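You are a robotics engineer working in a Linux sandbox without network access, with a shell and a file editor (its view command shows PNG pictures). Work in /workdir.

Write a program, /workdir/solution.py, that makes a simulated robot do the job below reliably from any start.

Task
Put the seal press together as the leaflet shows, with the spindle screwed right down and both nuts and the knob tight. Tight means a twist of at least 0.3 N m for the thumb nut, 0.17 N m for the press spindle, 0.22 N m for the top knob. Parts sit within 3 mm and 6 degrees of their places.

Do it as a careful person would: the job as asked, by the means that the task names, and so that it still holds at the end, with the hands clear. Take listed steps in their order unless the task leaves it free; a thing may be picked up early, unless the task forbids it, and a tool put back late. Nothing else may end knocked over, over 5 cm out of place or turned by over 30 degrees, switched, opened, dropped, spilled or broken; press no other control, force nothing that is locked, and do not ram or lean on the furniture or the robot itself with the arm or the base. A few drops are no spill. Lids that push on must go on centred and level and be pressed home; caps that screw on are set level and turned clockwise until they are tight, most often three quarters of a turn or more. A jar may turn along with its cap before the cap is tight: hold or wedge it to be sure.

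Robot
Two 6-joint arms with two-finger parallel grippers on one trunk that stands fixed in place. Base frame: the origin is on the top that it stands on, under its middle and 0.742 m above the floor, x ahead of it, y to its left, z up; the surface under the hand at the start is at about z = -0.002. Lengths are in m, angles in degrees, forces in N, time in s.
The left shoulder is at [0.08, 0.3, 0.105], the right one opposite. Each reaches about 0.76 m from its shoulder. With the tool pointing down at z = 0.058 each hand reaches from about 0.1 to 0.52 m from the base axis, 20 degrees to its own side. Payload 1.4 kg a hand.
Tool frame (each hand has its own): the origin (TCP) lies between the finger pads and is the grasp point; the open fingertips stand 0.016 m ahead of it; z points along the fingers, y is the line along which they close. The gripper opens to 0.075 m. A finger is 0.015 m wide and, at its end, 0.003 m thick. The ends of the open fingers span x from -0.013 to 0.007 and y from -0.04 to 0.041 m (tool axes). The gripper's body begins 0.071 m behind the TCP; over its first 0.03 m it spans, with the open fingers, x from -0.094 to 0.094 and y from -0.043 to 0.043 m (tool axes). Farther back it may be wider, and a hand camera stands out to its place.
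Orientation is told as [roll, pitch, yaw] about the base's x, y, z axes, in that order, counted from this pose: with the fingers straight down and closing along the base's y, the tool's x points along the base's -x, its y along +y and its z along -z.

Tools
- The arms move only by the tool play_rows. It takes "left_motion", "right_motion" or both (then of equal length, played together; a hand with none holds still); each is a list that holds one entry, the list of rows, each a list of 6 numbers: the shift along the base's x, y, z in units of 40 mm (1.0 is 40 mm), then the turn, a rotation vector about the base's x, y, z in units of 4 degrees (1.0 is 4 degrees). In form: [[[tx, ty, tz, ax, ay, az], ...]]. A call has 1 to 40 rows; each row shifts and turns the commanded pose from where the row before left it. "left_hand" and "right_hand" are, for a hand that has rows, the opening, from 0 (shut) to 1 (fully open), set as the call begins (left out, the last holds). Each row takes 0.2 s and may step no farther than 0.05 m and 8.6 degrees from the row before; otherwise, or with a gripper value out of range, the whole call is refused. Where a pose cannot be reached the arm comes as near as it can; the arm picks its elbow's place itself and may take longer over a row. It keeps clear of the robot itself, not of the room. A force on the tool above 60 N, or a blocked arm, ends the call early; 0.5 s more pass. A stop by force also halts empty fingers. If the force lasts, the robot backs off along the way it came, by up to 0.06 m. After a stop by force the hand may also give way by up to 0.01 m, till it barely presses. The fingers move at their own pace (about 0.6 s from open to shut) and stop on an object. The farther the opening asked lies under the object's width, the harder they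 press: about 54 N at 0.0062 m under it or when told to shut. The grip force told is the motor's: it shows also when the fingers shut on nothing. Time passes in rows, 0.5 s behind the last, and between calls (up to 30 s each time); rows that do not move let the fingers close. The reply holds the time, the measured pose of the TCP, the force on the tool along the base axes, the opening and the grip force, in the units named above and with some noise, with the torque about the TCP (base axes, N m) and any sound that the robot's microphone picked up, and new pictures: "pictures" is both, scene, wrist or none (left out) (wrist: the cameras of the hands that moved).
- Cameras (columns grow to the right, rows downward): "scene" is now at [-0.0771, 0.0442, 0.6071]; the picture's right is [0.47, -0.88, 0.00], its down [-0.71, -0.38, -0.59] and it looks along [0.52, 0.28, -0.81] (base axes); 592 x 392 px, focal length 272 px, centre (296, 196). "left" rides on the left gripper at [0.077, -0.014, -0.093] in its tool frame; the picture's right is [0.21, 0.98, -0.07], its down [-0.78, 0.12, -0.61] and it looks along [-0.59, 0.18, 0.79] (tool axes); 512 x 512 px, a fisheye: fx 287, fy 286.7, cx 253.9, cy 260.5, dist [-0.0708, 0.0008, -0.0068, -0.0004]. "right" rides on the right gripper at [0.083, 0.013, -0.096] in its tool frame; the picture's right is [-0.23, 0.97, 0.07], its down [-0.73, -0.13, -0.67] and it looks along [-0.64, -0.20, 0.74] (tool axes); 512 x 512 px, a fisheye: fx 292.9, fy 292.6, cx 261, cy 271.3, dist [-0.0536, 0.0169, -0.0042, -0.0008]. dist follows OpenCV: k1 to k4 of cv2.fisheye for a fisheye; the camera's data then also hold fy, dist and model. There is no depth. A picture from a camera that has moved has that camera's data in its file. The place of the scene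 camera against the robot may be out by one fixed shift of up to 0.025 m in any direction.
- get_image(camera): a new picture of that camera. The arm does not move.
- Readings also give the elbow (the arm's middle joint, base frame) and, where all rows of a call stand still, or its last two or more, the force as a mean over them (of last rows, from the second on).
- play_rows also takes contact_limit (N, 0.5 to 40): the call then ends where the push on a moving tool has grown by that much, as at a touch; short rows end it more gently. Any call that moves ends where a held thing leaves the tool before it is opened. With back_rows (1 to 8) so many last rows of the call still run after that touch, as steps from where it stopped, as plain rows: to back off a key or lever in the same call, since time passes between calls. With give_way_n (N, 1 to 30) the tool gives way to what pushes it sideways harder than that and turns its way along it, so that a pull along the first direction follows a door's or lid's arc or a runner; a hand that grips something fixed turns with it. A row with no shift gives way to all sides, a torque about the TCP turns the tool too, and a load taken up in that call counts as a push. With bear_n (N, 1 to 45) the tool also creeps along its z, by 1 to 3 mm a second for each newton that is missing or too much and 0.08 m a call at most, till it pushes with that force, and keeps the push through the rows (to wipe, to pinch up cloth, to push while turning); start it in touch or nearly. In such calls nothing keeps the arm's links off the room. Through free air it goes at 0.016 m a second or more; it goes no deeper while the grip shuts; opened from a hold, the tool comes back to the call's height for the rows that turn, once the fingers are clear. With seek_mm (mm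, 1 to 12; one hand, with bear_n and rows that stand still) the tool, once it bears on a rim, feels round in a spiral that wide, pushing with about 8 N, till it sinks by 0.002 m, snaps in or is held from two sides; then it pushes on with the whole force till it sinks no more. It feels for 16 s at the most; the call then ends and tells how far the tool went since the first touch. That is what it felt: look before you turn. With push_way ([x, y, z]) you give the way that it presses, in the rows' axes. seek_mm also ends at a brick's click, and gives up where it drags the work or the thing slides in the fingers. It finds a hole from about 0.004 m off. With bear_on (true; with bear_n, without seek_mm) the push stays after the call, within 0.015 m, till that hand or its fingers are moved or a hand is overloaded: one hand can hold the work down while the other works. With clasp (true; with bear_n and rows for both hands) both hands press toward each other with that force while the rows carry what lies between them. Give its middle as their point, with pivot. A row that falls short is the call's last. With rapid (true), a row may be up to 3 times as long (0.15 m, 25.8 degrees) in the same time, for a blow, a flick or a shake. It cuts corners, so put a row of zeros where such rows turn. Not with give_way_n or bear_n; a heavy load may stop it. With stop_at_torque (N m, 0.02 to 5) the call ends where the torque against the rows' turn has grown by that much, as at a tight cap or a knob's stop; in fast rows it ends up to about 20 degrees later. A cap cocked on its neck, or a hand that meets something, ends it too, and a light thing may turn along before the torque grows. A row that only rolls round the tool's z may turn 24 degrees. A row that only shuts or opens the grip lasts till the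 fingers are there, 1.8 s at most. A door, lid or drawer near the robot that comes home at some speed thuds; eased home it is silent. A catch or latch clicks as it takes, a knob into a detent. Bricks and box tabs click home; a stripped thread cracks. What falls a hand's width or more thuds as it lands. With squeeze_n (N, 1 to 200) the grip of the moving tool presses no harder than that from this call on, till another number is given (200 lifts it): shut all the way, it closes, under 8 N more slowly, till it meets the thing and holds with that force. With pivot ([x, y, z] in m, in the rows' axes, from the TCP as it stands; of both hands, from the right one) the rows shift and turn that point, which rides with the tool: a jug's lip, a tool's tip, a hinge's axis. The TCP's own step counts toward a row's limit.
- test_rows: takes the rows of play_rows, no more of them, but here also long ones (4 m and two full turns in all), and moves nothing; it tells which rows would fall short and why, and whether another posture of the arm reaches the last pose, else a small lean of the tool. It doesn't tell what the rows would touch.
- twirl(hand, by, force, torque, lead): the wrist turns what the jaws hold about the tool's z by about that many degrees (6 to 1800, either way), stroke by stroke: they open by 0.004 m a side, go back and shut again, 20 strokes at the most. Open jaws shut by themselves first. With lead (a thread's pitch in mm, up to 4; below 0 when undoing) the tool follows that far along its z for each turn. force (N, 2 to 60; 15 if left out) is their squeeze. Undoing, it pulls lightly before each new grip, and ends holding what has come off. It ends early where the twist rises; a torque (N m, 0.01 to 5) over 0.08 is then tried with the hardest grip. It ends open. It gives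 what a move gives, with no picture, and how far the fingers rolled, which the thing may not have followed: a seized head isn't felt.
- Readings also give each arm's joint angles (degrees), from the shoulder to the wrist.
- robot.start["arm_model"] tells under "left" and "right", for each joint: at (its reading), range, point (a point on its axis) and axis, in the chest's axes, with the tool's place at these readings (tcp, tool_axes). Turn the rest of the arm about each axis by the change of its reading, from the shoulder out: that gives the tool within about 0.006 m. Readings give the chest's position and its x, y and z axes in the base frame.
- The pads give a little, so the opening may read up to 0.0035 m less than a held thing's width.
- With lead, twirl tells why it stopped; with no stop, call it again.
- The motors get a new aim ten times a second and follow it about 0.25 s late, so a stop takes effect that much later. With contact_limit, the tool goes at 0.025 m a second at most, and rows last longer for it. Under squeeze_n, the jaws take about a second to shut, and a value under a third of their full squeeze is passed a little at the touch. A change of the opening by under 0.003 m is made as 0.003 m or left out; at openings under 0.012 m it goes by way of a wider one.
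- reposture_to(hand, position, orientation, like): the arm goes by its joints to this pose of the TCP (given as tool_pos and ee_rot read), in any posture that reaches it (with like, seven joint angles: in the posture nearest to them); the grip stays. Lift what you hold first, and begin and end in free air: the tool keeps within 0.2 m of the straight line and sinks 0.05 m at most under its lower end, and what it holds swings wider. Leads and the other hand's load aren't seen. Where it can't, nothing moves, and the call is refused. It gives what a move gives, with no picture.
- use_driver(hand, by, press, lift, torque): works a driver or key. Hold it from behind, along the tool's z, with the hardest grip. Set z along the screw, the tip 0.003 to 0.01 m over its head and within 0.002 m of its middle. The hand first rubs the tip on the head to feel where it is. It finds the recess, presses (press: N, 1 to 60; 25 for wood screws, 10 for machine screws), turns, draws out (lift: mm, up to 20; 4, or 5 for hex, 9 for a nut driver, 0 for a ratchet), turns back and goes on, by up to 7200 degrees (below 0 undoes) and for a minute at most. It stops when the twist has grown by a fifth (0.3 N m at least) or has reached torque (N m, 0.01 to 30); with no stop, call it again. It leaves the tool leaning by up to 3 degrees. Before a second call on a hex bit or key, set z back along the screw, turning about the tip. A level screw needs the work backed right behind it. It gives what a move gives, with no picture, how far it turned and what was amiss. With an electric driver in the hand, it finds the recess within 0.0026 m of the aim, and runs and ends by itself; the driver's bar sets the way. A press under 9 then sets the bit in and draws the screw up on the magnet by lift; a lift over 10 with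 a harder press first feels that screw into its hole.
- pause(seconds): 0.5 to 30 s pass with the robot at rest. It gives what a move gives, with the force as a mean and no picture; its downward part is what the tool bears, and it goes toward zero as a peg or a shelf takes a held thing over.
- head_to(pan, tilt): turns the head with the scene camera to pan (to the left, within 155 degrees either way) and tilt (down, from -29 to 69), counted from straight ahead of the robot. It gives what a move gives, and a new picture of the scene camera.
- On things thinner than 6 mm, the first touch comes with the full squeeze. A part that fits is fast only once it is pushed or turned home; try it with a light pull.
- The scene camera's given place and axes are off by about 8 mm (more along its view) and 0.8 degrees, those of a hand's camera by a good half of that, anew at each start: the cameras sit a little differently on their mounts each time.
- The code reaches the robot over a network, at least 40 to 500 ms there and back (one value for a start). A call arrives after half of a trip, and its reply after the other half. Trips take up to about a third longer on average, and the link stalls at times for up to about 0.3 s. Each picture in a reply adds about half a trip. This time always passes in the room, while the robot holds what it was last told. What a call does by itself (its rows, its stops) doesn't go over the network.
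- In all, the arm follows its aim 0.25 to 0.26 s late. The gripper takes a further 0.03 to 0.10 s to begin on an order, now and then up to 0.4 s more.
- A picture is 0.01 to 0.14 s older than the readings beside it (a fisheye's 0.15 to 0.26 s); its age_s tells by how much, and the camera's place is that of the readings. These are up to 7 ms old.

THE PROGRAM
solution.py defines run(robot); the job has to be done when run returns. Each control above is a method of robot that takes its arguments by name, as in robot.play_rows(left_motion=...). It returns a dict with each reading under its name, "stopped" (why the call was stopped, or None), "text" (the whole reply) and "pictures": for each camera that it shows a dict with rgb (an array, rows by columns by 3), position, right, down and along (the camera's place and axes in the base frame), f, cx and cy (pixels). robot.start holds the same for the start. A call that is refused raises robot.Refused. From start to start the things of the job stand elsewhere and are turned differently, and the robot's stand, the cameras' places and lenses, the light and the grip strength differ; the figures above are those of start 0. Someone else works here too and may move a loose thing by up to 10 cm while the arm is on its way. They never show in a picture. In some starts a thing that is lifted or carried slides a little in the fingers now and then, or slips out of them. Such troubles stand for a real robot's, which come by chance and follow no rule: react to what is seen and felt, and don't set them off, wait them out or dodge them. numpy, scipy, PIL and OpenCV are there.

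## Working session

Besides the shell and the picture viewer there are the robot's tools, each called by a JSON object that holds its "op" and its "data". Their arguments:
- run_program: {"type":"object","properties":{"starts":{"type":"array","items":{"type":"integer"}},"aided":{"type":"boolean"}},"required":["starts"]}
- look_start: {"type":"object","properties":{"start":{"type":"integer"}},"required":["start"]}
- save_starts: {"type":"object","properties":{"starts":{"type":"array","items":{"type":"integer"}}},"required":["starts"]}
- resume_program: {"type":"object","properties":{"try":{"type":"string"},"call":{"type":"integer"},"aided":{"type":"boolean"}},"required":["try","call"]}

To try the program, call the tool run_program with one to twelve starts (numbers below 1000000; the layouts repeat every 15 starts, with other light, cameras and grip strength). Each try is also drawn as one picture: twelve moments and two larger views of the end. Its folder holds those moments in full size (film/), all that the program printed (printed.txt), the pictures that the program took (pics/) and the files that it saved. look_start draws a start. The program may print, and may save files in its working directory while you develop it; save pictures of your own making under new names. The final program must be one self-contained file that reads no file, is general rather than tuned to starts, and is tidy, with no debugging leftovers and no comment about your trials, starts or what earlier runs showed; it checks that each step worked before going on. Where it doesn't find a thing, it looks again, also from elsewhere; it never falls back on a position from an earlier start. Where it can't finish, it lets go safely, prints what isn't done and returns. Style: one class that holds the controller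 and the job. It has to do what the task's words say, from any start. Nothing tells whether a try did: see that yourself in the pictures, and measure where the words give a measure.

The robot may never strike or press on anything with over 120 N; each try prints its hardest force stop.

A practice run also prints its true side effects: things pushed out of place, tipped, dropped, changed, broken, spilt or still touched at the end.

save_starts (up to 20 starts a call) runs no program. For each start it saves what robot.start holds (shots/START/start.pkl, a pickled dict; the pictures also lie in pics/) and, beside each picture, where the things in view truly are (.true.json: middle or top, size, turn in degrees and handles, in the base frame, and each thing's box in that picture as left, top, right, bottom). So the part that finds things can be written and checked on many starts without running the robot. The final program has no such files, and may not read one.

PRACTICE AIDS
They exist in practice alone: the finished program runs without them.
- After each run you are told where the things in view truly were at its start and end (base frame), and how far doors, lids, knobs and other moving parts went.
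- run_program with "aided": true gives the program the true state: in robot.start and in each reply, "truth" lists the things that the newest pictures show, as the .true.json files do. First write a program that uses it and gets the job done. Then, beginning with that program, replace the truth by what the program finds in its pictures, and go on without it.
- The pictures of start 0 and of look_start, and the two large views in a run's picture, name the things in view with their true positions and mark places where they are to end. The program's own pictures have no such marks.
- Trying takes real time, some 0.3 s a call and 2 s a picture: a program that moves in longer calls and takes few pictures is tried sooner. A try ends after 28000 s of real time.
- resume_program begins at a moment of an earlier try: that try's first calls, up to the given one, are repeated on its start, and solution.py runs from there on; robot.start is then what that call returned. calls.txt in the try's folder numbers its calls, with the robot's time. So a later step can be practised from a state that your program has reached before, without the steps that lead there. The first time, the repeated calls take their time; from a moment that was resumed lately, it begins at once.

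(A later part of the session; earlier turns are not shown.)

```bash
cd /workdir && cat src/70_job.py
```

```text
    # ------------------------------------------------------------ choosing a grasp

    def grasp(self, kind, spins, tilts):
        """Poses of the tool on a part, in the part's axes. They come from its top, from its side or from its foot."""
        end = np.sign(np.cos(tilts)) * (np.abs(np.cos(tilts)) > np.cos(STEEPEST))
        height = PARTS[kind].grip * self.mm + 0.002 * np.abs(np.sin(2 * tilts)) * end - 0.003 * (end < 0)
        return shift(z=height) @ turn(Z, spins) @ turn(Y, -tilts) @ DOWN @ shift(z=-0.005 - 0.003 * np.abs(end))

    def grasps(self, kind, place):
        """The grasps that come from above on a part at that place, with level jaws, and their tilts against its axis."""
        up = place[2, :3]
        spins = heading(up) + np.arange(24) * 15 * DEG if kind in ROUND else (0, np.pi)
        spins, tilts = np.array(list(product(spins, np.arange(-24, 24) * 7.5 * DEG))).T
        grasps = self.grasp(kind, spins, tilts)
        if kind in HEIGHTS and abs(up[1]) > 0.7:
            grasps = shift(z=HEIGHTS[kind] / 2 * self.mm) @ turn(X, -np.sign(up[1]) * np.pi / 2) @ shift(z=0.005 - MIDDLES[kind]) @ grasps
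            tilts = np.full(len(tilts), np.pi / 2)
        good = (grasps[:, :3, 2] @ up < -np.cos(STEEPEST)) & (np.abs(grasps[:, :3, 1] @ up) < (0.2 if kind in ROUND else 0.72))
        return grasps[good], tilts[good]

    def span(self, thing, grasp):
        """How far apart the fingers are in that grasp."""
        return (HEIGHTS[thing.kind] if thing.kind in HEIGHTS and abs(grasp[2, 1]) > 0.7 else PARTS[thing.kind].width) * self.mm

    def rate(self, arm, tools, lifts, width, *spared):
        """A cost for each pose at which to grip or let go, coming from that far off. Poses that led to trouble cost more."""
        low, high = self.posture(arm, tools), self.posture(arm, pose(position=lifts) @ tools)
        slack = np.minimum(joint_room(low), joint_room(high))
        cost = np.where(slack > 0, np.abs(low[:, 5]) + np.maximum(4 - slack / DEG, 0) / 2, np.inf)
        snags = sum(norm(gap(snag, tools) / np.repeat([0.04, 20 * DEG], 3)) < 1 for snag in self.snags)
        cost += np.where(snags < 2, 4 * snags, np.inf)
        good = np.flatnonzero(np.isfinite(cost))
        if len(good):
            *obstacles, table = self.obstacles(arm, *spared)
            room = room_between(*self.body(arm, [*low[good], *high[good]], width), obstacles).reshape(2, -1).min(0)
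            cost[good] += np.interp(room, (0, 0.003, 0.012), (9, 3, 0), left=np.inf)
            points, radii = self.body(arm, low[good], width)
            cost[good] += np.where(room_between(points, radii + np.minimum(radii - 0.0025, 0.004), [table]) > 0, 0, np.inf)
        return cost

    def lifts(self, kind, places, grasps):
        """The way by which the hand comes and goes: along the fingers, but straight up from the spindle's block."""
        standing = (places[..., 2, 2:3] > 0.7) & (kind == "spindle")
        return np.where(standing, 0.04 * Z, 0.035 * unit(0.5 * Z - (places @ grasps)[..., :3, 2]))

    def rate_grasps(self, arm, thing, places, grasps):
        width = PARTS[thing.kind].width * self.mm + 0.014
        return self.rate(arm, places @ grasps, self.lifts(thing.kind, places, grasps), width, thing)

    def seats(self, kind, x):
        """The poses, in the base's axes, in which a part may go home."""
        centre, spins = [x * self.mm, 0], np.arange(0, 360, 15 if kind in ROUND else 90 if kind in HOSTS else 180) * DEG
        for host in self.things:
            if host.fitted and host.kind == HOSTS.get(kind):
                place = inverse(self.place(self.base)) @ self.place(host)
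                centre, spins = carry(place, Z * 0.04)[:2], spins + wrap(heading(place[:, 0]), np.pi / 2)
        return shift(*centre, PARTS[kind].seat * self.mm) @ turn(Z, spins)

    def nearest_seat(self, thing, x):
        seats = self.seats(thing.kind, x)
        return seats[norm(gap(self.spot(thing), seats)[:, 3:]).argmin()]

    def rate_seats(self, thing, seats, grasp):
        arm, part, tools = self.worker, PARTS[thing.kind], self.place(self.base) @ seats @ grasp
        cost = self.rate(arm, tools, Z * ((part.gates[0] - part.seat) * self.mm + 0.01), part.width * self.mm + 0.01, thing)
        if thing.kind in CAPS:
            return np.max([np.roll(cost, step) for step in range(9)], 0)
        if thing.kind == "fly arm" and self.the("knob").rest is not None:  # its balls shouldn't bar the way to the knob
            balls = carry(seats, np.outer(ENDS["fly arm"], X) * self.mm) - self.spot(self.the("knob"))[:3, 3]
            cost += 100 * np.maximum(0.1 - norm(balls[..., :2]).min(1), 0)
        return cost + 12 * norm((seats @ grasp @ arm.lens)[:, :2, 3])

    def choose_grasp(self, thing, place, x):
        """The best grasp by which the working arm can take a part at that place and also fit it, if there is one."""
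        grasps, tilts = self.grasps(thing.kind, place)
        cost = self.rate_grasps(self.worker, thing, place, grasps) + np.where(np.abs(tilts) < 70 * DEG, np.abs(tilts) / (8 * DEG), np.inf)
        seats, best, least = self.seats(thing.kind, x), None, np.inf
        while cost.min(initial=np.inf) < least:
            index = cost.argmin()
            total = cost[index] + self.rate_seats(thing, seats, grasps[index]).min()
            if total < least:
                best, least = grasps[index], total
            cost[tilts == tilts[index]] = np.inf
        return best

    # ------------------------------------------------------------ taking a part

    def reach_for(self, arm, thing, grasp):
        """Brings the open fingers round a part, by sight."""
        part, lift = PARTS[thing.kind], self.lifts(thing.kind, self.place(thing), grasp)
        self.travel(arm, self.nearest_posture(arm, shift(*lift) @ self.place(thing) @ grasp), part.width * self.mm + 0.014)
        for share in (0.9, 0.6, 0.6):
            self.settle(arm, shift(*share * lift) @ self.place(thing) @ grasp, -unit(lift))
            self.expect(thing, self.place(thing), (2, 2, 1, 0.3, 0.3, 1))
            if self.sight(thing, self.look(arm), 0.55 * CLEAR[thing.kind]) is False:
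                raise RuntimeError(f"the {thing.kind} is not where it was")
            if share < 0.9 and norm(np.cross(unit(lift), (self.tool(arm) - self.place(thing) @ grasp)[:3, 3])) < 0.003:
                break
        self.close_in(arm, self.place(thing) @ grasp)
        if (self.tool(arm) - self.place(thing) @ grasp)[2, 3] > 0.005:
            raise RuntimeError(f"the fingers met something at the {thing.kind}")

    def seize(self, arm, thing, grasp):
        self.reach_for(arm, thing, grasp)
        self.grip(arm, 0, PARTS[thing.kind].squeeze)
        hold, planned, pivot = inverse(self.tool(arm)) @ self.place(thing), inverse(grasp), carry(grasp, 0.008 * Z)
        rotation = (turn(Y, gap(grasp, inverse(hold))[4] * -1) @ planned)[:3, :3]
        arm.held = thing
        self.expect(thing, self.tool(arm) @ pose(rotation, carry(hold, pivot) * [1, 0, 1] - rotation @ pivot), np.zeros(6))
        self.check_grip(arm)

    def take(self, arm, thing, grasp):
        self.seize(arm, thing, grasp)
        self.move_by(arm, self.lifts(thing.kind, self.place(thing), grasp))
        self.sight_load(arm, self.look(arm))

    def holds(self, arm, thing):
        return abs(arm.width + 0.0012 - self.span(thing, inverse(self.place(thing)) @ self.tool(arm))) < 0.004

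    def check_grip(self, arm):
        if not self.holds(arm, arm.held):
            raise RuntimeError(f"the {arm.held.kind} is not in the fingers")

    def sight_load(self, arm, picture):
        """Finds how the part sits in the fingers, also if it has slid."""
        self.check_grip(arm)
        steady, slid = (0.7, 0.7, 0.7, 0.5, 0.5 if arm.held.kind in ROUND else 1.5, 0.5), (8, 1, 8, 1, 9, 1)
        for spread, least in ((steady, 0.55), (slid, 0.64), (steady, 0.55 * CLEAR[arm.held.kind])):
            self.expect(arm.held, self.place(arm.held), spread)
            if self.sight(arm.held, picture, least) is not False:
                return
        raise RuntimeError(f"the {arm.held.kind} sits badly in the fingers")

    def let_go(self, arm, fitted, lift=0.04):
        thing, place = arm.held, self.place(arm.held)
        self.grip(arm, arm.width + 0.012)
        arm.held, thing.fitted = None, fitted
        self.expect(thing, place, (1.5, 1.5, 1.5, 1, 1, 1))
        self.move_by(arm, lift * Z)

    # ------------------------------------------------------------ getting a part to where it can be taken

    def rim(self, thing):
        return np.vstack([part.points[::8] for part in SHAPES[thing.kind]]) * self.size

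    def room_for(self, arm, thing, places):
        """How far a part at each of these places would be from everything else on the table."""
        return room_between(carry(np.array(places), self.rim(thing)), 0, self.obstacles(arm, thing)[:-1])

    def free_places(self, arm, thing, face):
        """Places near the base where an arm might lay a part down on that face, the handiest first."""
        spins, *spots = np.array(list(product(np.arange(0, 360, 30) * DEG, *[np.arange(-0.3, 0.31, 0.025)] * 2))).T
        places = self.resting(thing.kind, face, self.middle(self.base) + np.c_[(*spots, 0 * spins)], spins)
        working, own = (norm(places[:, :2, 3] - side.foot[:2]) for side in (self.worker, arm))
        good = (np.abs(np.hypot(*spots) - 0.22) < 0.1) & (np.abs(working - 0.33) < 0.14) & (own < 0.52) & (places[:, 0, 3] > 0.08)
        room = self.room_for(arm, thing, places[good])
        cost = np.abs(working - 0.33)[good] + 0.3 * norm(places[good, :3, 3] - self.middle(thing)) - 10 * room
        return places[good][np.argsort(np.where(room > 0.012, cost, np.inf))[:min(np.count_nonzero(room > 0.012), 200)]]

    @staticmethod
    def release(places, grasp):
        """Where to let go of a part for it to come to rest at these places: a little askew, if the hand leans too far."""
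        tools = places @ grasp
        lean = np.arctan2(tools[..., 2, 0], -tools[..., 2, 2])
        return shift(z=0.003) @ tools @ turn(Y, np.clip(np.clip(lean, -45 * DEG, 36 * DEG) - lean, -14 * DEG, 14 * DEG)) @ inverse(grasp)

    def places_for(self, arm, thing, places, grasp):
        """Those of the places at which that grasp can let go from above, the best first."""
        places = places @ turn(Z, -heading(grasp[:, 2]) * (thing.kind in ROUND))
        places = places[(self.release(places, grasp) @ grasp)[:, 2, 2] < -np.cos(STEEPEST)]
        cost = self.rate_grasps(arm, thing, self.release(places, grasp), grasp) + np.arange(len(places)) / 50
        return places[np.argsort(cost)[:np.isfinite(cost).sum()]]

    def put_down(self, arm, place):
        thing = arm.held
        spot = inverse(self.place(self.base)) @ self.release(place, self.hold(arm))
        self.travel(arm, self.nearest_posture(arm, self.hand_for(arm, shift(z=0.025) @ spot)))
        self.hover(arm, shift(z=0.006) @ spot, 0.005, 0)
        self.sink(arm, spot[2, 3] - 0.011)
        self.let_go(arm, False)
        self.expect(thing, place, (4, 4, 1, 1, 1, 4))

    def staging(self, thing, x):
        """An arm, a grasp and a place on the table that bring a part nearer to being taken for fitting, if there are any."""
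        def fits(goal):
            return self.choose_grasp(thing, goal, x) is not None

        def stands_up(goal):
            holds, leans = self.grasps(thing.kind, goal)
            return self.rate_grasps(self.worker, thing, goal, holds[np.abs(leans) < 55 * DEG]).min() < 2
        place = self.place(thing)
        grasps, tilts = self.grasps(thing.kind, place)
        quarters = 1 - round(place[2, 2])
        aims = [(0, fits), (90, stands_up), (90, lambda goal: True)][:1 + quarters]
        if thing.kind == "spindle":
            aims = [(90, fits)]
        elif quarters and thing.kind not in ROUND:
            aims = [(FACES[thing.kind][min(quarters, len(FACES[thing.kind]) - 1)], lambda goal: self.turning(thing, goal))]
        for (face, serves), arm in product(aims, (self.worker, self.other(self.worker))):
            cost = self.rate_grasps(arm, thing, place, grasps) + np.arccos(-0.999 * (place @ grasps)[:, 2, 2]) / (15 * DEG)
            cost[np.abs(np.abs(tilts) - face * DEG) > 55 * DEG] = np.inf
            places = self.free_places(arm, thing, face)
            for index in np.argsort(cost)[:min(np.isfinite(cost).sum(), 8)]:
                goals = self.places_for(arm, thing, places, grasps[index])
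                for goal in filter(serves, goals[::len(goals) // 40 + 1] if face else goals[:6]):
                    return arm, grasps[index], goal
        return None

    def turning(self, thing, place):
        """How the working arm can get a long part from its side or its back onto its foot, if there is room for it: poses
        of the tool for a light grip, in which the part swivels, and then for a firm one."""
        arm, kind, options = self.worker, thing.kind, []
        if kind in ROUND or place[2, 2] > 0.5 or is_leaning(kind, place):
            return None
        if place[2, 2] > -0.5:  # tilted over its lower edge
            edge = shift(y=-np.sign(place[2, 1]) * PARTS[kind].width / 2 * self.mm)
            places = place @ edge @ turn(X, -np.sign(place[2, 1]) * np.linspace(0, np.arccos(place[2, 2]) - 37 * DEG, 6)) @ inverse(edge)
            options = [(places[:1] @ grasp, places @ grasp, places) for grasp in self.grasps(kind, place)[0]]
        else:  # raised by one end, swung through and laid down end over end
            middle, arc = carry(place, Z * MIDDLES[kind] * self.size), np.linspace(0, np.pi / 2, 7)
            rest = self.mean[self.table_slot][0] + MIDDLES[kind] * self.size + 0.003 - middle[2]
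            along, up = np.r_[60, 60, 78 - 138 * np.sin(arc)] * self.mm, np.r_[0, rest + 160 * self.mm * np.cos([0, *arc])]
            for end, spin, lean in product((0, np.pi), (0, np.pi), np.arange(-22, 78, 11)):
                frame = shift(*middle) @ turn(Z, heading(place[:, 0]) + end)
                leans = np.clip(np.r_[lean, lean, [lean - 55] * 7], -30 - 250 * up, 30 + 250 * up) * DEG
                tools = frame @ shift(along, 0, up) @ turn(Y, leans) @ turn(Z, spin) @ DOWN @ shift(z=-0.006)
                places = frame @ shift(along, 0, up)[2:] @ turn(Y, np.minimum(np.pi / 2 - arc, 55 * DEG)) @ shift(0.06, 0, -MIDDLES[kind])
                options.append((tools[:2], tools[2:], places))
        light, firm, places = map(np.array, zip(*options))
        tools = np.concatenate([light, firm], 1)
        cost = self.rate(arm, np.vstack(tools), 0.005 * Z, self.span(thing, inverse(place) @ tools[0, 0]) + 0.004, thing)
        cost = cost.reshape(len(tools), -1).max(1) + self.rate_grasps(arm, thing, place, inverse(place) @ tools[:, 0]) + 3 * tools[:, 0, 2, 2]
        for index in np.argsort(cost)[:np.isfinite(cost).sum()]:
            if self.room_for(arm, thing, places[index]).min() > 0:
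< truncated lines 236-431 >
... 0.8 * MM
        centre = shift(*self.middle(arm.held))
        moves = shift(size * np.cos(phase), size * np.sin(phase)) @ centre @ turn(Z, twist * np.sin(phase)) @ inverse(centre)
        self.follow(arm, self.posture(arm, moves @ self.tool(arm, arm.aim)))

    def pass_gate(self, arm, seat, gate):
        """Gets the held part past a rim at that height, by light taps round where the cameras show it.
        Gives the seat as it was felt."""
        for attempt, offset in enumerate(SEARCH):
            self.hover(arm, shift(*offset, gate + 0.004 - seat[2, 3]) @ seat, 0.7 * MM, (2, 1, 0, 0)[attempt % 4])
            self.sink(arm, gate - 0.005)
            if self.spot(arm.held)[2, 3] > gate - 0.003:
                self.stir(arm, 8 * DEG if arm.held.kind == "fly arm" else DEG)
                self.sink(arm, gate - 0.005)
            if self.spot(arm.held)[2, 3] < gate - 0.003:
                return shift(*offset) @ seat
            self.lower(arm, gate + 0.004)
            arm.aim = arm.joints
        raise RuntimeError(f"the {arm.held.kind} does not go on")

    def push_home(self, arm, seat):
        """Lowers the held part as far as it goes. Where it binds, it is stirred and centred anew in turn."""
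        for attempt in range(7):
            if self.sink(arm, seat[2, 3] + 0.003, 0.005):
                self.sink(arm, seat[2, 3] - 0.005)
            height = (self.spot(arm.held) - seat)[2, 3]
            if height < 0.002 + attempt * 0.4 * MM:
                return
            if attempt % 2:
                self.hover(arm, shift(z=height + 0.002) @ seat, 0.7 * MM, 1)
            else:
                self.stir(arm, DEG)

    def bring(self, thing, x, grasp):
        """Carries the held part over its seat, and gives that seat."""
        arm, part, seats = self.worker, PARTS[thing.kind], self.seats(thing.kind, x)
        seat = seats[np.minimum(self.rate_seats(thing, seats, self.hold(arm)), self.rate_seats(thing, seats, grasp) + 10).argmin()]
        above = shift(z=(part.gates[0] - part.seat) * self.mm + 0.012) @ seat
        self.travel(arm, self.nearest_posture(arm, self.hand_for(arm, above)))
        self.inspect(arm)
        return seat

    def set_on(self, thing, seat):
        """Threads the held part on from where it is, and lets go of it."""
        arm = self.worker
        gates = [gate * self.mm for gate in PARTS[thing.kind].gates if gate * self.mm < self.spot(thing)[2, 3] + 0.003]
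        if thing.kind in CAPS:
            self.start_thread(arm, seat, PARTS[thing.kind].gates[0] * self.mm)
        else:
            for gate in gates:
                seat = self.pass_gate(arm, seat, gate)
            self.push_home(arm, shift(z=SPINDLE_THREAD * self.mm * (thing.kind == "spindle")) @ seat)
        self.let_go(arm, True, 0.03)

    def seize_again(self, thing, x):
        """Takes hold of a part that is on the press."""
        grasp = self.choose_grasp(thing, self.place(thing), x)
        if grasp is None:
            raise RuntimeError(f"there is no room to take hold of the {thing.kind}")
        self.seize(self.worker, thing, grasp)
        self.inspect(self.worker)

    # ------------------------------------------------------------ screwing

    def arc(self, arm, thing, tool, angles):
        """Postures that turn a pose of the tool about a part's axis, and follow its thread."""
        centre = shift(*self.place(thing)[:3, 3])
        lead = shift(z=angles * PARTS[thing.kind].pitch * MM / (2 * np.pi))
        return self.posture(arm, lead @ centre @ turn(Z, angles) @ inverse(centre) @ tool)

    def sweep(self, arm, thing, tool, margin=1):
        """The angles, falling, through which that pose of the tool can be turned about a part, with so many mm and degrees to spare."""
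        angles = np.arange(48, -49, -1) * 5 * DEG
        postures = self.arc(arm, thing, tool, angles)
        room = room_between(*self.body(arm, postures, PARTS[thing.kind].width * self.mm + 0.012), self.obstacles(arm, thing))
        bad = (joint_room(postures) < margin * DEG) | (room < margin * MM) | (norm(np.gradient(postures, axis=0)) > 15 * DEG)
        run = np.cumsum(bad)
        return angles[(run == run[48]) & ~bad & ~bad[48]]

    def stroke(self, arm, thing, tool, angles, stride=1.7, **options):
        return self.follow(arm, spread_rows([arm.aim, *self.arc(arm, thing, tool, angles)], stride), rapid=True, **options)

    def is_fast(self, arm):
        """Pulls lightly on the held part, which comes up if it is loose."""
        rest = self.spot(arm.held)[2, 3]
        for lift in np.arange(1, 11, 1.5) * MM:
            if self.lower(arm, rest + lift) < -0.005 or self.push(arm) < -12:
                self.lower(arm, rest)
                return True
        return False

    def start_thread(self, arm, seat, gate):
        """Sets the held part on its thread and turns it till a light pull shows that it has caught."""
        thing = arm.held
        for offset in SEARCH[:5]:
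            self.hover(arm, shift(*offset, gate + 0.004 - seat[2, 3]) @ seat, 0.7 * MM, 2)
            self.sink(arm, seat[2, 3])
            tool = self.tool(arm, arm.aim)
            angles = max(self.sweep(arm, thing, tool), self.sweep(arm, thing, tool, -2)[:-3], key=lambda angles: np.sum(angles < 0))
            angles = np.r_[0, angles[angles < 0]]
            self.stroke(arm, thing, tool, angles, 1, stop_at_torque=0.25)
            if self.is_fast(arm):
                return
            self.stroke(arm, thing, shift(z=0.012) @ tool, angles[::-1])
            arm.aim = arm.joints
        thing.upended = thing.fallen  # it looks much the same upside down
        raise RuntimeError(f"the {thing.kind} does not catch its thread")

    def screw_down(self, thing, x):
        """Turns a part that sits on its thread, stroke by stroke, till it is tight."""
        arm, part, seat = self.worker, PARTS[thing.kind], self.place(self.base) @ self.seats(thing.kind, x)[0]
        self.expect(thing, shift(z=0.014) @ seat, np.zeros(6))
        upright = shift(*seat[:3, 3]) @ turn(Z, heading(seat[:3, 3] - arm.foot))
        spins, tilts = np.array(list(product((0, -70, 70), (0, 6, 12, 18, 24, 30)))).T * DEG
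        options = [(tool, self.sweep(arm, thing, tool), tilt) for tool, tilt in zip(upright @ self.grasp(thing.kind, spins, tilts), tilts)]
        tool, angles, _ = max(options, key=lambda option: len(option[1]) - option[2] / (2 * DEG))
        if len(angles) < 4:
            raise RuntimeError(f"there is no room to turn the {thing.kind}")
        opening, now, drags, tight = part.width * self.mm + 0.012, 0, [0.05], False
        self.travel(arm, self.nearest_posture(arm, tool @ shift(z=-0.04)), opening)
        self.settle(arm, tool @ shift(z=-0.025), tool[:3, 2])
        self.close_in(arm, tool)
        for _ in range(int(9 * 2 * np.pi / np.ptp(angles))):
            self.stroke(arm, thing, tool, angles[angles >= now][::-1])
            arm.aim = arm.joints
            self.grip(arm, 0, 25)
            if not self.holds(arm, thing):
                self.lose(thing, seat @ shift(y=0.03))
                raise RuntimeError(f"the {thing.kind} is not on its thread")
            start = heading(self.tool(arm)[:, 1])
            free = self.stroke(arm, thing, shift(z=-MM) @ tool, angles, stop_at_torque=0.2)
            drags += [self.twist(arm)] * free
            self.grip(arm, opening)
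            now = angles[0] - max(wrap(start - heading(self.tool(arm)[:, 1]) - 3) + 3, 0)
            if not free:
                now, tight = self.tighten(thing, tool, now, angles, np.median(drags) + part.twist)
            if tight:
                return self.move_by(arm, -0.035 * self.tool(arm)[:3, 2])
        raise RuntimeError(f"the {thing.kind} does not get tight")

    def twist(self, arm):
        return self.reply[arm.hand + "_ft_torque"][2]

    def tighten(self, thing, tool, now, angles, needed):
        """Turns on in small steps with the hardest grip, till the twist is well over what is needed or the pads slip.
        Tells the angle reached and whether the part is tight."""
        arm, start, twists = self.worker, min(angles[0], angles.mean() + 25 * DEG), []
        self.stroke(arm, thing, tool, np.linspace(now, start, 12))
        arm.aim = arm.joints
        self.grip(arm, 0)
        for now in angles[angles < start][:14]:
            self.follow(arm, self.arc(arm, thing, tool, np.array([now])))
            twists.append(self.twist(arm) - needed)
            if np.count_nonzero(np.array(twists) > 0.25) > 1 or twists[-1] > 0.4:
                break
        self.grip(arm, arm.width + 0.013)
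        return now, max(twists) > 0.08

    def find_square(self):
        """Learns how the square of the spindle has come to stand."""
        spindle, vote = self.the("spindle"), 0
        for roll in (-60, -20, 20, 60):
            picture = self.view(self.worker, self.middle(spindle), 0.05, roll * DEG, 15 * DEG)
            self.sight_all(picture)
            vote += square_vote(picture, rescaled(inverse(self.camera(picture)) @ self.place(spindle), 1 / self.size))
        self.expect(spindle, self.place(spindle) @ turn(Z, np.angle(vote) / 4), (0.3, 0.3, 0.5, 0.2, 0.2, 0))

    # ------------------------------------------------------------ the job

    def lose(self, thing, place):
        """A part may have fallen from that place: it is to be looked for down there."""
        thing.fitted, thing.found, thing.upended, thing.fallen = False, False, False, True
        middle = carry(place, [Z * MIDDLES[thing.kind]])
        self.expect(thing, self.resting(thing.kind, FACES[thing.kind][0], middle, heading(place[:, 0]))[0], np.zeros(6))

    def suppose(self, thing, seat, height):
        self.expect(thing, self.place(self.base) @ shift(z=height) @ seat, (1, 1, 2, 1, 1, 1.5))

    def sight_on_seat(self, thing, seat, picture):
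        """Looks for a part's outline and paint at every height over its seat, and tells whether it is there."""
        part, paint, likeness = PARTS[thing.kind], SHAPES[thing.kind][0].paint, {}
        maps, probes = paint_maps(picture, self.unexplained(picture)[1], 120), {paint: top_points(SHAPES[thing.kind], 0.2, 48)[paint]}
        for height in np.arange(0, part.gates[0] - part.seat + 3, 4) * self.mm:
            self.suppose(thing, seat, height)
            fit = self.trace(thing, picture)
            if fit and fit.score > 0.55 and paint_shares(picture, maps, probes, fit.frame[None]) > 0.2:
                likeness[height] = fit.score + 0.05 * (height == 0)
        self.suppose(thing, seat, max(likeness, key=likeness.get, default=0))
        return bool(likeness and self.sight(thing, picture))

    def height_on_seat(self, thing, x):
        """How far above its seat the cameras show a part to sit, or None if it isn't on there."""
        if thing.rest is None:
            self.lose(thing, self.place(self.base) @ self.seats(thing.kind, x)[0])
        seat, heights = self.nearest_seat(thing, x), []
        *aside, height = (self.spot(thing) - seat)[:3, 3]
        if norm(aside) > 0.02:
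            return None
        thing.fitted = thing.found = True
        for roll in (0, 60, -60):
            self.suppose(thing, seat, max(height, 0, *heights))
            picture = self.view(self.worker, self.middle(thing), 0.05, roll * DEG, 15 * DEG)
            self.sight(self.base, picture)
            if self.sight_on_seat(thing, seat, picture):
                heights.append((self.spot(thing) - seat)[2, 3])
                if heights[-1] < HOME_WITHIN:
                    return heights[-1]
        if not heights:
            return self.lose(thing, self.place(self.base) @ seat @ shift(y=0.03))
        self.suppose(thing, seat, np.median(heights))
        return np.median(heights)

    def recover(self):
        """Frees the hands after any trouble: lays down what they hold, and lifts them."""
        for arm in self.arms:
            thing, arm.aim = arm.held, arm.joints
            if thing and arm.width > 0.008:
                with suppress(RuntimeError):
                    spot, grasp = self.spot(thing), self.hold(arm)
                    self.close_in(arm, shift(z=max(0.12 * self.size * (norm(spot[:2, 3]) < 0.08) - spot[2, 3], 0.02)) @ self.tool(arm))
                    for face in FACES[thing.kind]:
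                        for place in self.places_for(arm, thing, self.free_places(arm, thing, face), grasp)[:1] if arm.held else ():
                            self.put_down(arm, place)
            if arm.held:
                place, arm.held = self.place(thing), None
                self.lose(thing, place)
            if thing and not thing.found or self.clearance(arm, [arm.joints], self.obstacles(arm))[0] < 0.015:
                with suppress(RuntimeError):
                    self.grip(arm, arm.width + 0.012)
                    self.close_in(arm, shift(z=0.04) @ self.tool(arm))

    def step(self, kind, x):
        """Fits the nearest loose part of that kind."""
        self.snags = []
        self.fit(min((thing for thing in self.kit if thing.kind == kind and not thing.fitted),
                     key=lambda thing: 1 if thing.rest is None else norm(self.middle(thing) - self.middle(self.base))), x)

    def fit(self, thing, x):
        """Gets a part home. Each round begins with a look at its seat, and does what is still missing."""
        threaded = loose = PARTS[thing.kind].pitch > 0
        for _ in range(14):
            try:
                height = self.height_on_seat(thing, x)
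                if height is None:
                    grasp, loose = self.prepare(thing, x), threaded
                    self.take(self.worker, thing, grasp)
                    self.set_on(thing, self.bring(thing, x, grasp))
                elif height < HOME_WITHIN and not loose:
                    return
                elif threaded:
                    self.screw_down(thing, x)
                    loose = False
                else:
                    self.seize_again(thing, x)
                    self.set_on(thing, self.nearest_seat(thing, x))
            except (RuntimeError, ValueError) as trouble:
                print(f"Trouble: {trouble}.")
                self.snags += [self.tool(arm) for arm in self.arms if not (arm.held or thing.fitted)]
                self.recover()
        raise RuntimeError(f"the {thing.kind} could not be fitted")

    def work(self):
        try:
            if self.worker is None:
                self.survey()
            for step in STEPS[len(self.done):]:
                self.step(*step)
                self.done.append(step)
            print("The seal press is put together.")
        except (RuntimeError, ValueError) as trouble:
            print(f"Stopped: {trouble}. Not fitted:", ", ".join(kind for kind, _ in STEPS[len(self.done):]))
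        for arm in self.arms:
            with suppress(RuntimeError):
                self.park(arm)


def run(robot):
    SealPress(robot).work()
```

```bash
cd /workdir && sed -n 234,435p src/70_job.py
```

```text
        for index in np.argsort(cost)[:np.isfinite(cost).sum()]:
            if self.room_for(arm, thing, places[index]).min() > 0:
                return light[index], firm[index]
        return None

    def turn_over(self, thing, legs):
        arm = self.worker
        self.reach_for(arm, thing, inverse(self.place(thing)) @ legs[0][0])
        aside = shift(*(self.tool(arm) - legs[0][0])[:2, 3])
        for squeeze, tools in zip((14, 40), legs):
            self.grip(arm, 0, squeeze)
            self.glide(arm, spread_rows([arm.aim, *(self.nearest_posture(arm, tool) for tool in aside @ tools)], 0.3), rows=3)
        self.grip(arm, arm.width + 0.008)
        self.move_by(arm, -0.035 * self.tool(arm)[:3, 2])
        self.lose(thing, self.place(thing))

    def slides(self, arm, thing, moves):
        """Those of the moves (a shift and a swing) for which there is room on the table, each with its number and its
        course. Those come first that leave the part easiest to take, and not where it has lain before."""
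        place, centre, shares, options = self.place(thing), shift(*self.middle(thing)), np.linspace(0, 1, 6), []
        grasps = self.grasps(thing.kind, place)[0]
        grasps = grasps[::5] if len(grasps) > 100 else grasps
        for index, (way, swing) in enumerate(moves):
            course = pose(position=np.outer(shares, way)) @ centre @ turn(Z, shares * swing) @ inverse(centre)
            places = course @ place
            room = self.room_for(arm, thing, places)
            if room.min() > min(room[0], 0.003) - 0.003:
                ease = min(self.rate_grasps(arm, thing, places[-1], grasps).min(), 10)
                reaches = norm((places[-1] @ grasps @ inverse(HAND))[:, :2, 3] - arm.foot[:2])
                strain = 60 * max(reaches.min() - 0.38, 0.3 - reaches.mean(), 0)
                tried = sum(norm(spot - self.middle(thing) - way) < 0.025 for spot in thing.trail)
                options.append((ease + strain + 2 * tried + 20 * norm(way) + 0.9 * abs(swing), index, course))
        return [option[1:] for option in sorted(options)]

    def compass(self):
        return (self.place(self.base) @ turn(Z, np.arange(12) * 30 * DEG))[:, :3, 0]

    def drag(self, thing):
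        """Draws a long part by one of its ends to a better place, and tells whether that could be done."""
        if thing.kind in ROUND:
            return False
        arm, place = self.arm_for(self.middle(thing)), self.place(thing)
        tools = np.vstack([place @ shift(end * self.mm) @ self.grasps(thing.kind, place)[0] for end in ENDS[thing.kind]])
        tools, opening = shift(z=0.003) @ tools, PARTS[thing.kind].width * self.mm + 0.02
        moves = [(length * way, swing) for way, length, swing in product(self.compass(), (0.04, 0.1), (0, -0.6, 0.6))]
        for index, course in self.slides(arm, thing, [(0 * X, 0), *moves]):
            if index == 0:
                break
            cost = sum(self.rate(arm, motion @ tools, 0.04 * Z, opening, thing) for motion in course[[0, 3, 5]])
            if np.isfinite(cost).any():
                first, *onward = course @ tools[(cost + 8 * tools[:, 2, 2]).argmin()]
                self.travel(arm, self.posture(arm, shift(z=0.04) @ first), opening)
                self.close_in(arm, first)
                self.grip(arm, 0, 30)
                for tool in onward:
                    self.close_in(arm, tool)
                self.grip(arm, opening)
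                self.move_by(arm, 0.04 * Z)
                self.expect(thing, course[-1] @ place, (6, 6, 1, 1, 1, 6))
                return True
        return False

    def shoves(self, arm, thing):
        """Points at which to push a part and how far, the best first."""
        place = self.place(thing)
        level = turn(Z, heading(place[:, 0]))[:3]
        if thing.kind in ROUND:
            pushes = [(0, length * way) for way, length in product(self.compass(), (0.04, 0.1))]
        else:
            pushes = [(end, length * level[:, axis]) for end, axis in ((-1, 1), (1, 1), (0, 1), (0, 0))
                      for length in (-0.06, -0.04, 0.04, 0.06)]
        for index, _ in self.slides(arm, thing, [(push / (1 + abs(end)), end * push @ level[:, 1] / 0.09) for end, push in pushes]):
            end, push = pushes[index]
            point = self.middle(thing) + 0.045 * end * place[:3, 0]
            yield point + ((carry(place, self.rim(thing)) - point) @ unit(push)).min() * unit(push), push

    def shove(self, thing):
        """Pushes a part over the table, with the fingers as a fork, to a better place, and tells whether that could be done."""
        veers, tilts, rolls, backs, heights = np.array(list(product(
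            np.array([-120, -60, -25, 0, 25, 60, 120]) * DEG, np.array([8, 22, 35, 45, 55]) * DEG, np.arange(4) * np.pi / 2,
            (0.012, 0.02, 0.03, 0.045), (0.009, 0.02)[:1 + (self.middle(thing)[2] > 0.019)]))).T
        for arm in sorted(self.arms, key=lambda arm: arm is not self.arm_for(self.middle(thing))):
            for point, push in self.shoves(arm, thing):
                tips, leans = point - backs[:, None] * unit(push), heading(point - arm.foot) + veers
                tools = (shift(*tips[:, :2].T, self.mean[self.table_slot][0] + heights) @ turn(Z, leans) @ turn(Y, -tilts)
                         @ turn(Z, heading(push) + rolls - leans) @ DOWN @ shift(z=-0.014))
                pushes = push + backs[:, None] * unit(push)
                cost = self.rate(arm, tools, 0.045 * Z, FORK) + 3 * tilts + 2 * np.abs(np.sin(rolls)) + 100 * heights + 30 * backs
                for share in (0.35, 0.7, 1):
                    if (good := np.isfinite(cost)).any():
                        cost[good] += self.rate(arm, (shift(*share * pushes.T) @ tools)[good], 0.045 * Z * (share == 1), FORK, thing)
                if np.isfinite(cost).any():
                    tool, push = tools[cost.argmin()], pushes[cost.argmin()]
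                    self.travel(arm, self.posture(arm, shift(z=0.045) @ tool), FORK)
                    self.close_in(arm, tool)
                    self.close_in(arm, shift(*push) @ tool)
                    self.move_by(arm, 0.045 * Z)
                    return True
        return False

    def is_overhung(self, thing, reach=0.1):
        """Whether this is the knob, and it lies under where the fly arm goes."""
        return thing.kind == "knob" and thing.rest is not None and norm(self.spot(thing)[:2, 3]) < reach

    def uncover(self, thing):
        """Takes the fly arm off again if it overhangs a part, and tells whether it did."""
        fly_arm = self.the("fly arm")
        if not (fly_arm.fitted and self.is_overhung(thing, 0.16)):
            return False
        self.seize_again(fly_arm, 0)
        self.move_by(self.worker, 0.015 * Z)
        self.recover()
        return True

    def make_ready(self, thing, x):
        """Gets a part to lie so that the working hand can take it and fit it, and gives the grasp for that."""
        for _ in range(8):
            self.locate(thing)
            thing.trail.append(self.middle(thing))
            grasp = self.choose_grasp(thing, self.place(thing), x)
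            if grasp is not None and not self.is_overhung(thing):
                return grasp
            if legs := self.turning(thing, self.place(thing)):
                self.turn_over(thing, legs)
            elif move := self.staging(thing, x):
                arm, grasp, goal = move
                self.train(arm)
                self.sight_all(self.view(arm, self.middle(thing), 0.09))
                self.take(arm, thing, grasp)
                self.put_down(arm, goal)
                thing.upended = False
            elif not (self.drag(thing) or self.shove(thing) or self.uncover(thing)):
                break
        raise RuntimeError(f"the {thing.kind} can't be taken")

    def prepare(self, thing, x):
        """Does all that needs a free hand before a part is taken, and gives the grasp."""
        if thing.kind == "fly arm" and self.is_overhung(self.the("knob")):
            self.make_ready(self.the("knob"), 0)
        grasp = self.make_ready(thing, x)
        if thing.kind == "fly arm":
            self.find_square()
        elif thing.kind == "knob" and len(thing.trail) > 1:  # the fly arm lies loose while the hand works near it
            self.fit(self.the("fly arm"), 0)
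            grasp = self.make_ready(thing, x)
        return grasp

    # ------------------------------------------------------------ fitting a part

    def hold(self, arm):
        """The pose of the tool in the axes of what it holds."""
        return inverse(self.place(arm.held)) @ self.tool(arm)

    def hand_for(self, arm, spot):
        """The pose of the tool that puts what it holds at a pose given in the base's axes."""
        return self.place(self.base) @ spot @ self.hold(arm)

    def spot(self, thing):
        return inverse(self.place(self.base)) @ self.place(thing)

    def inspect(self, arm):
        picture = self.look(arm)
        self.sight_load(arm, picture)
        self.sight_all(picture, 0.22)

    def hover(self, arm, spot, tolerance, looks):
        """Brings the held part to a pose given in the base's axes."""
        for attempt in range(looks + 2):
            self.settle(arm, self.hand_for(arm, spot))
            if attempt < looks:
                self.inspect(arm)
            miss = gap(spot, self.spot(arm.held))
            if norm(miss[:2]) + (0 if arm.held.kind in ROUND else 0.03 * abs(miss[5])) < tolerance * (1 + attempt / 4):
                break
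        arm.friction = self.reply[arm.hand + "_force"][2]

    def push(self, arm):
        """How hard the hand presses down, beyond what it read in free air."""
        return self.reply[arm.hand + "_force"][2] - arm.friction

    def lower(self, arm, height, stride=0.08):
        """Aims the held part straight at a height over the base's foot, and tells how far it stays above that."""
        aim = self.tool(arm, arm.aim)
        lead = aim[2, 3] - self.tool(arm)[2, 3]
        self.follow(arm, self.line(arm, shift(z=height - self.spot(arm.held)[2, 3] - lead) @ aim, stride))
        self.check_grip(arm)
        return self.spot(arm.held)[2, 3] - height

    def sink(self, arm, goal, step=0.002):
        """Lowers the held part step by step to a height, and tells whether nothing held it up."""
        start = self.spot(arm.held)[2, 3]
        heights = np.linspace(start, goal, max(int((start - goal) / step), 0) + 2)[1:]
        return all(self.lower(arm, height, 25 * step) < 0.003 and self.push(arm) < 6 for height in heights)

    def stir(self, arm, twist):
        """Moves the held part round in a small circle and to and fro about its axis."""
        phase = np.linspace(0, 2 * np.pi, 10)[1:]
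        size = np.r_[np.ones(8), 0] * 0.8 * MM
        centre = shift(*self.middle(arm.held))
        moves = shift(size * np.cos(phase), size * np.sin(phase)) @ centre @ turn(Z, twist * np.sin(phase)) @ inverse(centre)
        self.follow(arm, self.posture(arm, moves @ self.tool(arm, arm.aim)))
```

{"op": "resume_program", "data": {"try": "039_start85", "call": 650, "aided": true}}

```text
start 85: the program ran to its end; ended at 1569 s after 180 calls; force stops 0; side effects: none; picture: runs/041_start85/film.png
truly, at the start (base frame, m): counter die middle [0.096, 0.003, 0.005], turned -123.0 degrees; spring sleeve middle [0.167, 0.353, 0.013], turned -7.0 degrees; spring sleeve middle [0.654, 0.269, 0.013], turned 40.0 degrees; die plate middle [0.517, 0.397, 0.013], turned 158.0 degrees; press bridge middle [0.4, 0.494, 0.007], turned -173.0 degrees; fly arm middle [0.205, -0.097, 0.009], turned 61.0 degrees; thumb nut middle [0.17, 0.127, 0.004], turned 145.0 degrees; thumb nut middle [0.091, 0.115, 0.004], turned -99.0 degrees; press spindle middle [0.316, 0.027, 0.034], turned -170.0 degrees; top knob middle [0.255, 0.252, 0.01], turned 85.0 degrees; spindle block middle [0.316, 0.027, 0.013], turned -156.0 degrees; leaflet middle [0.596, 0.014, 0.139], turned -135.0 degrees
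truly, at the end (base frame, m): counter die middle [0.317, 0.211, 0.021], turned -90.0 degrees; spring sleeve middle [0.273, 0.167, 0.035], turned -112.0 degrees; die plate middle [0.316, 0.21, 0.055], turned -135.0 degrees; press bridge middle [0.317, 0.21, 0.091], turned -135.0 degrees; fly arm middle [0.317, 0.21, 0.136], turned 136.0 degrees; thumb nut middle [0.273, 0.167, 0.106], turned -106.0 degrees; thumb nut middle [0.361, 0.254, 0.106], turned 65.0 degrees; press spindle middle [0.317, 0.21, 0.106], turned 47.0 degrees; top knob middle [0.317, 0.21, 0.147], turned -142.0 degrees; spindle block middle [0.318, 0.025, 0.013], turned -156.0 degrees
The seal press is put together.
```

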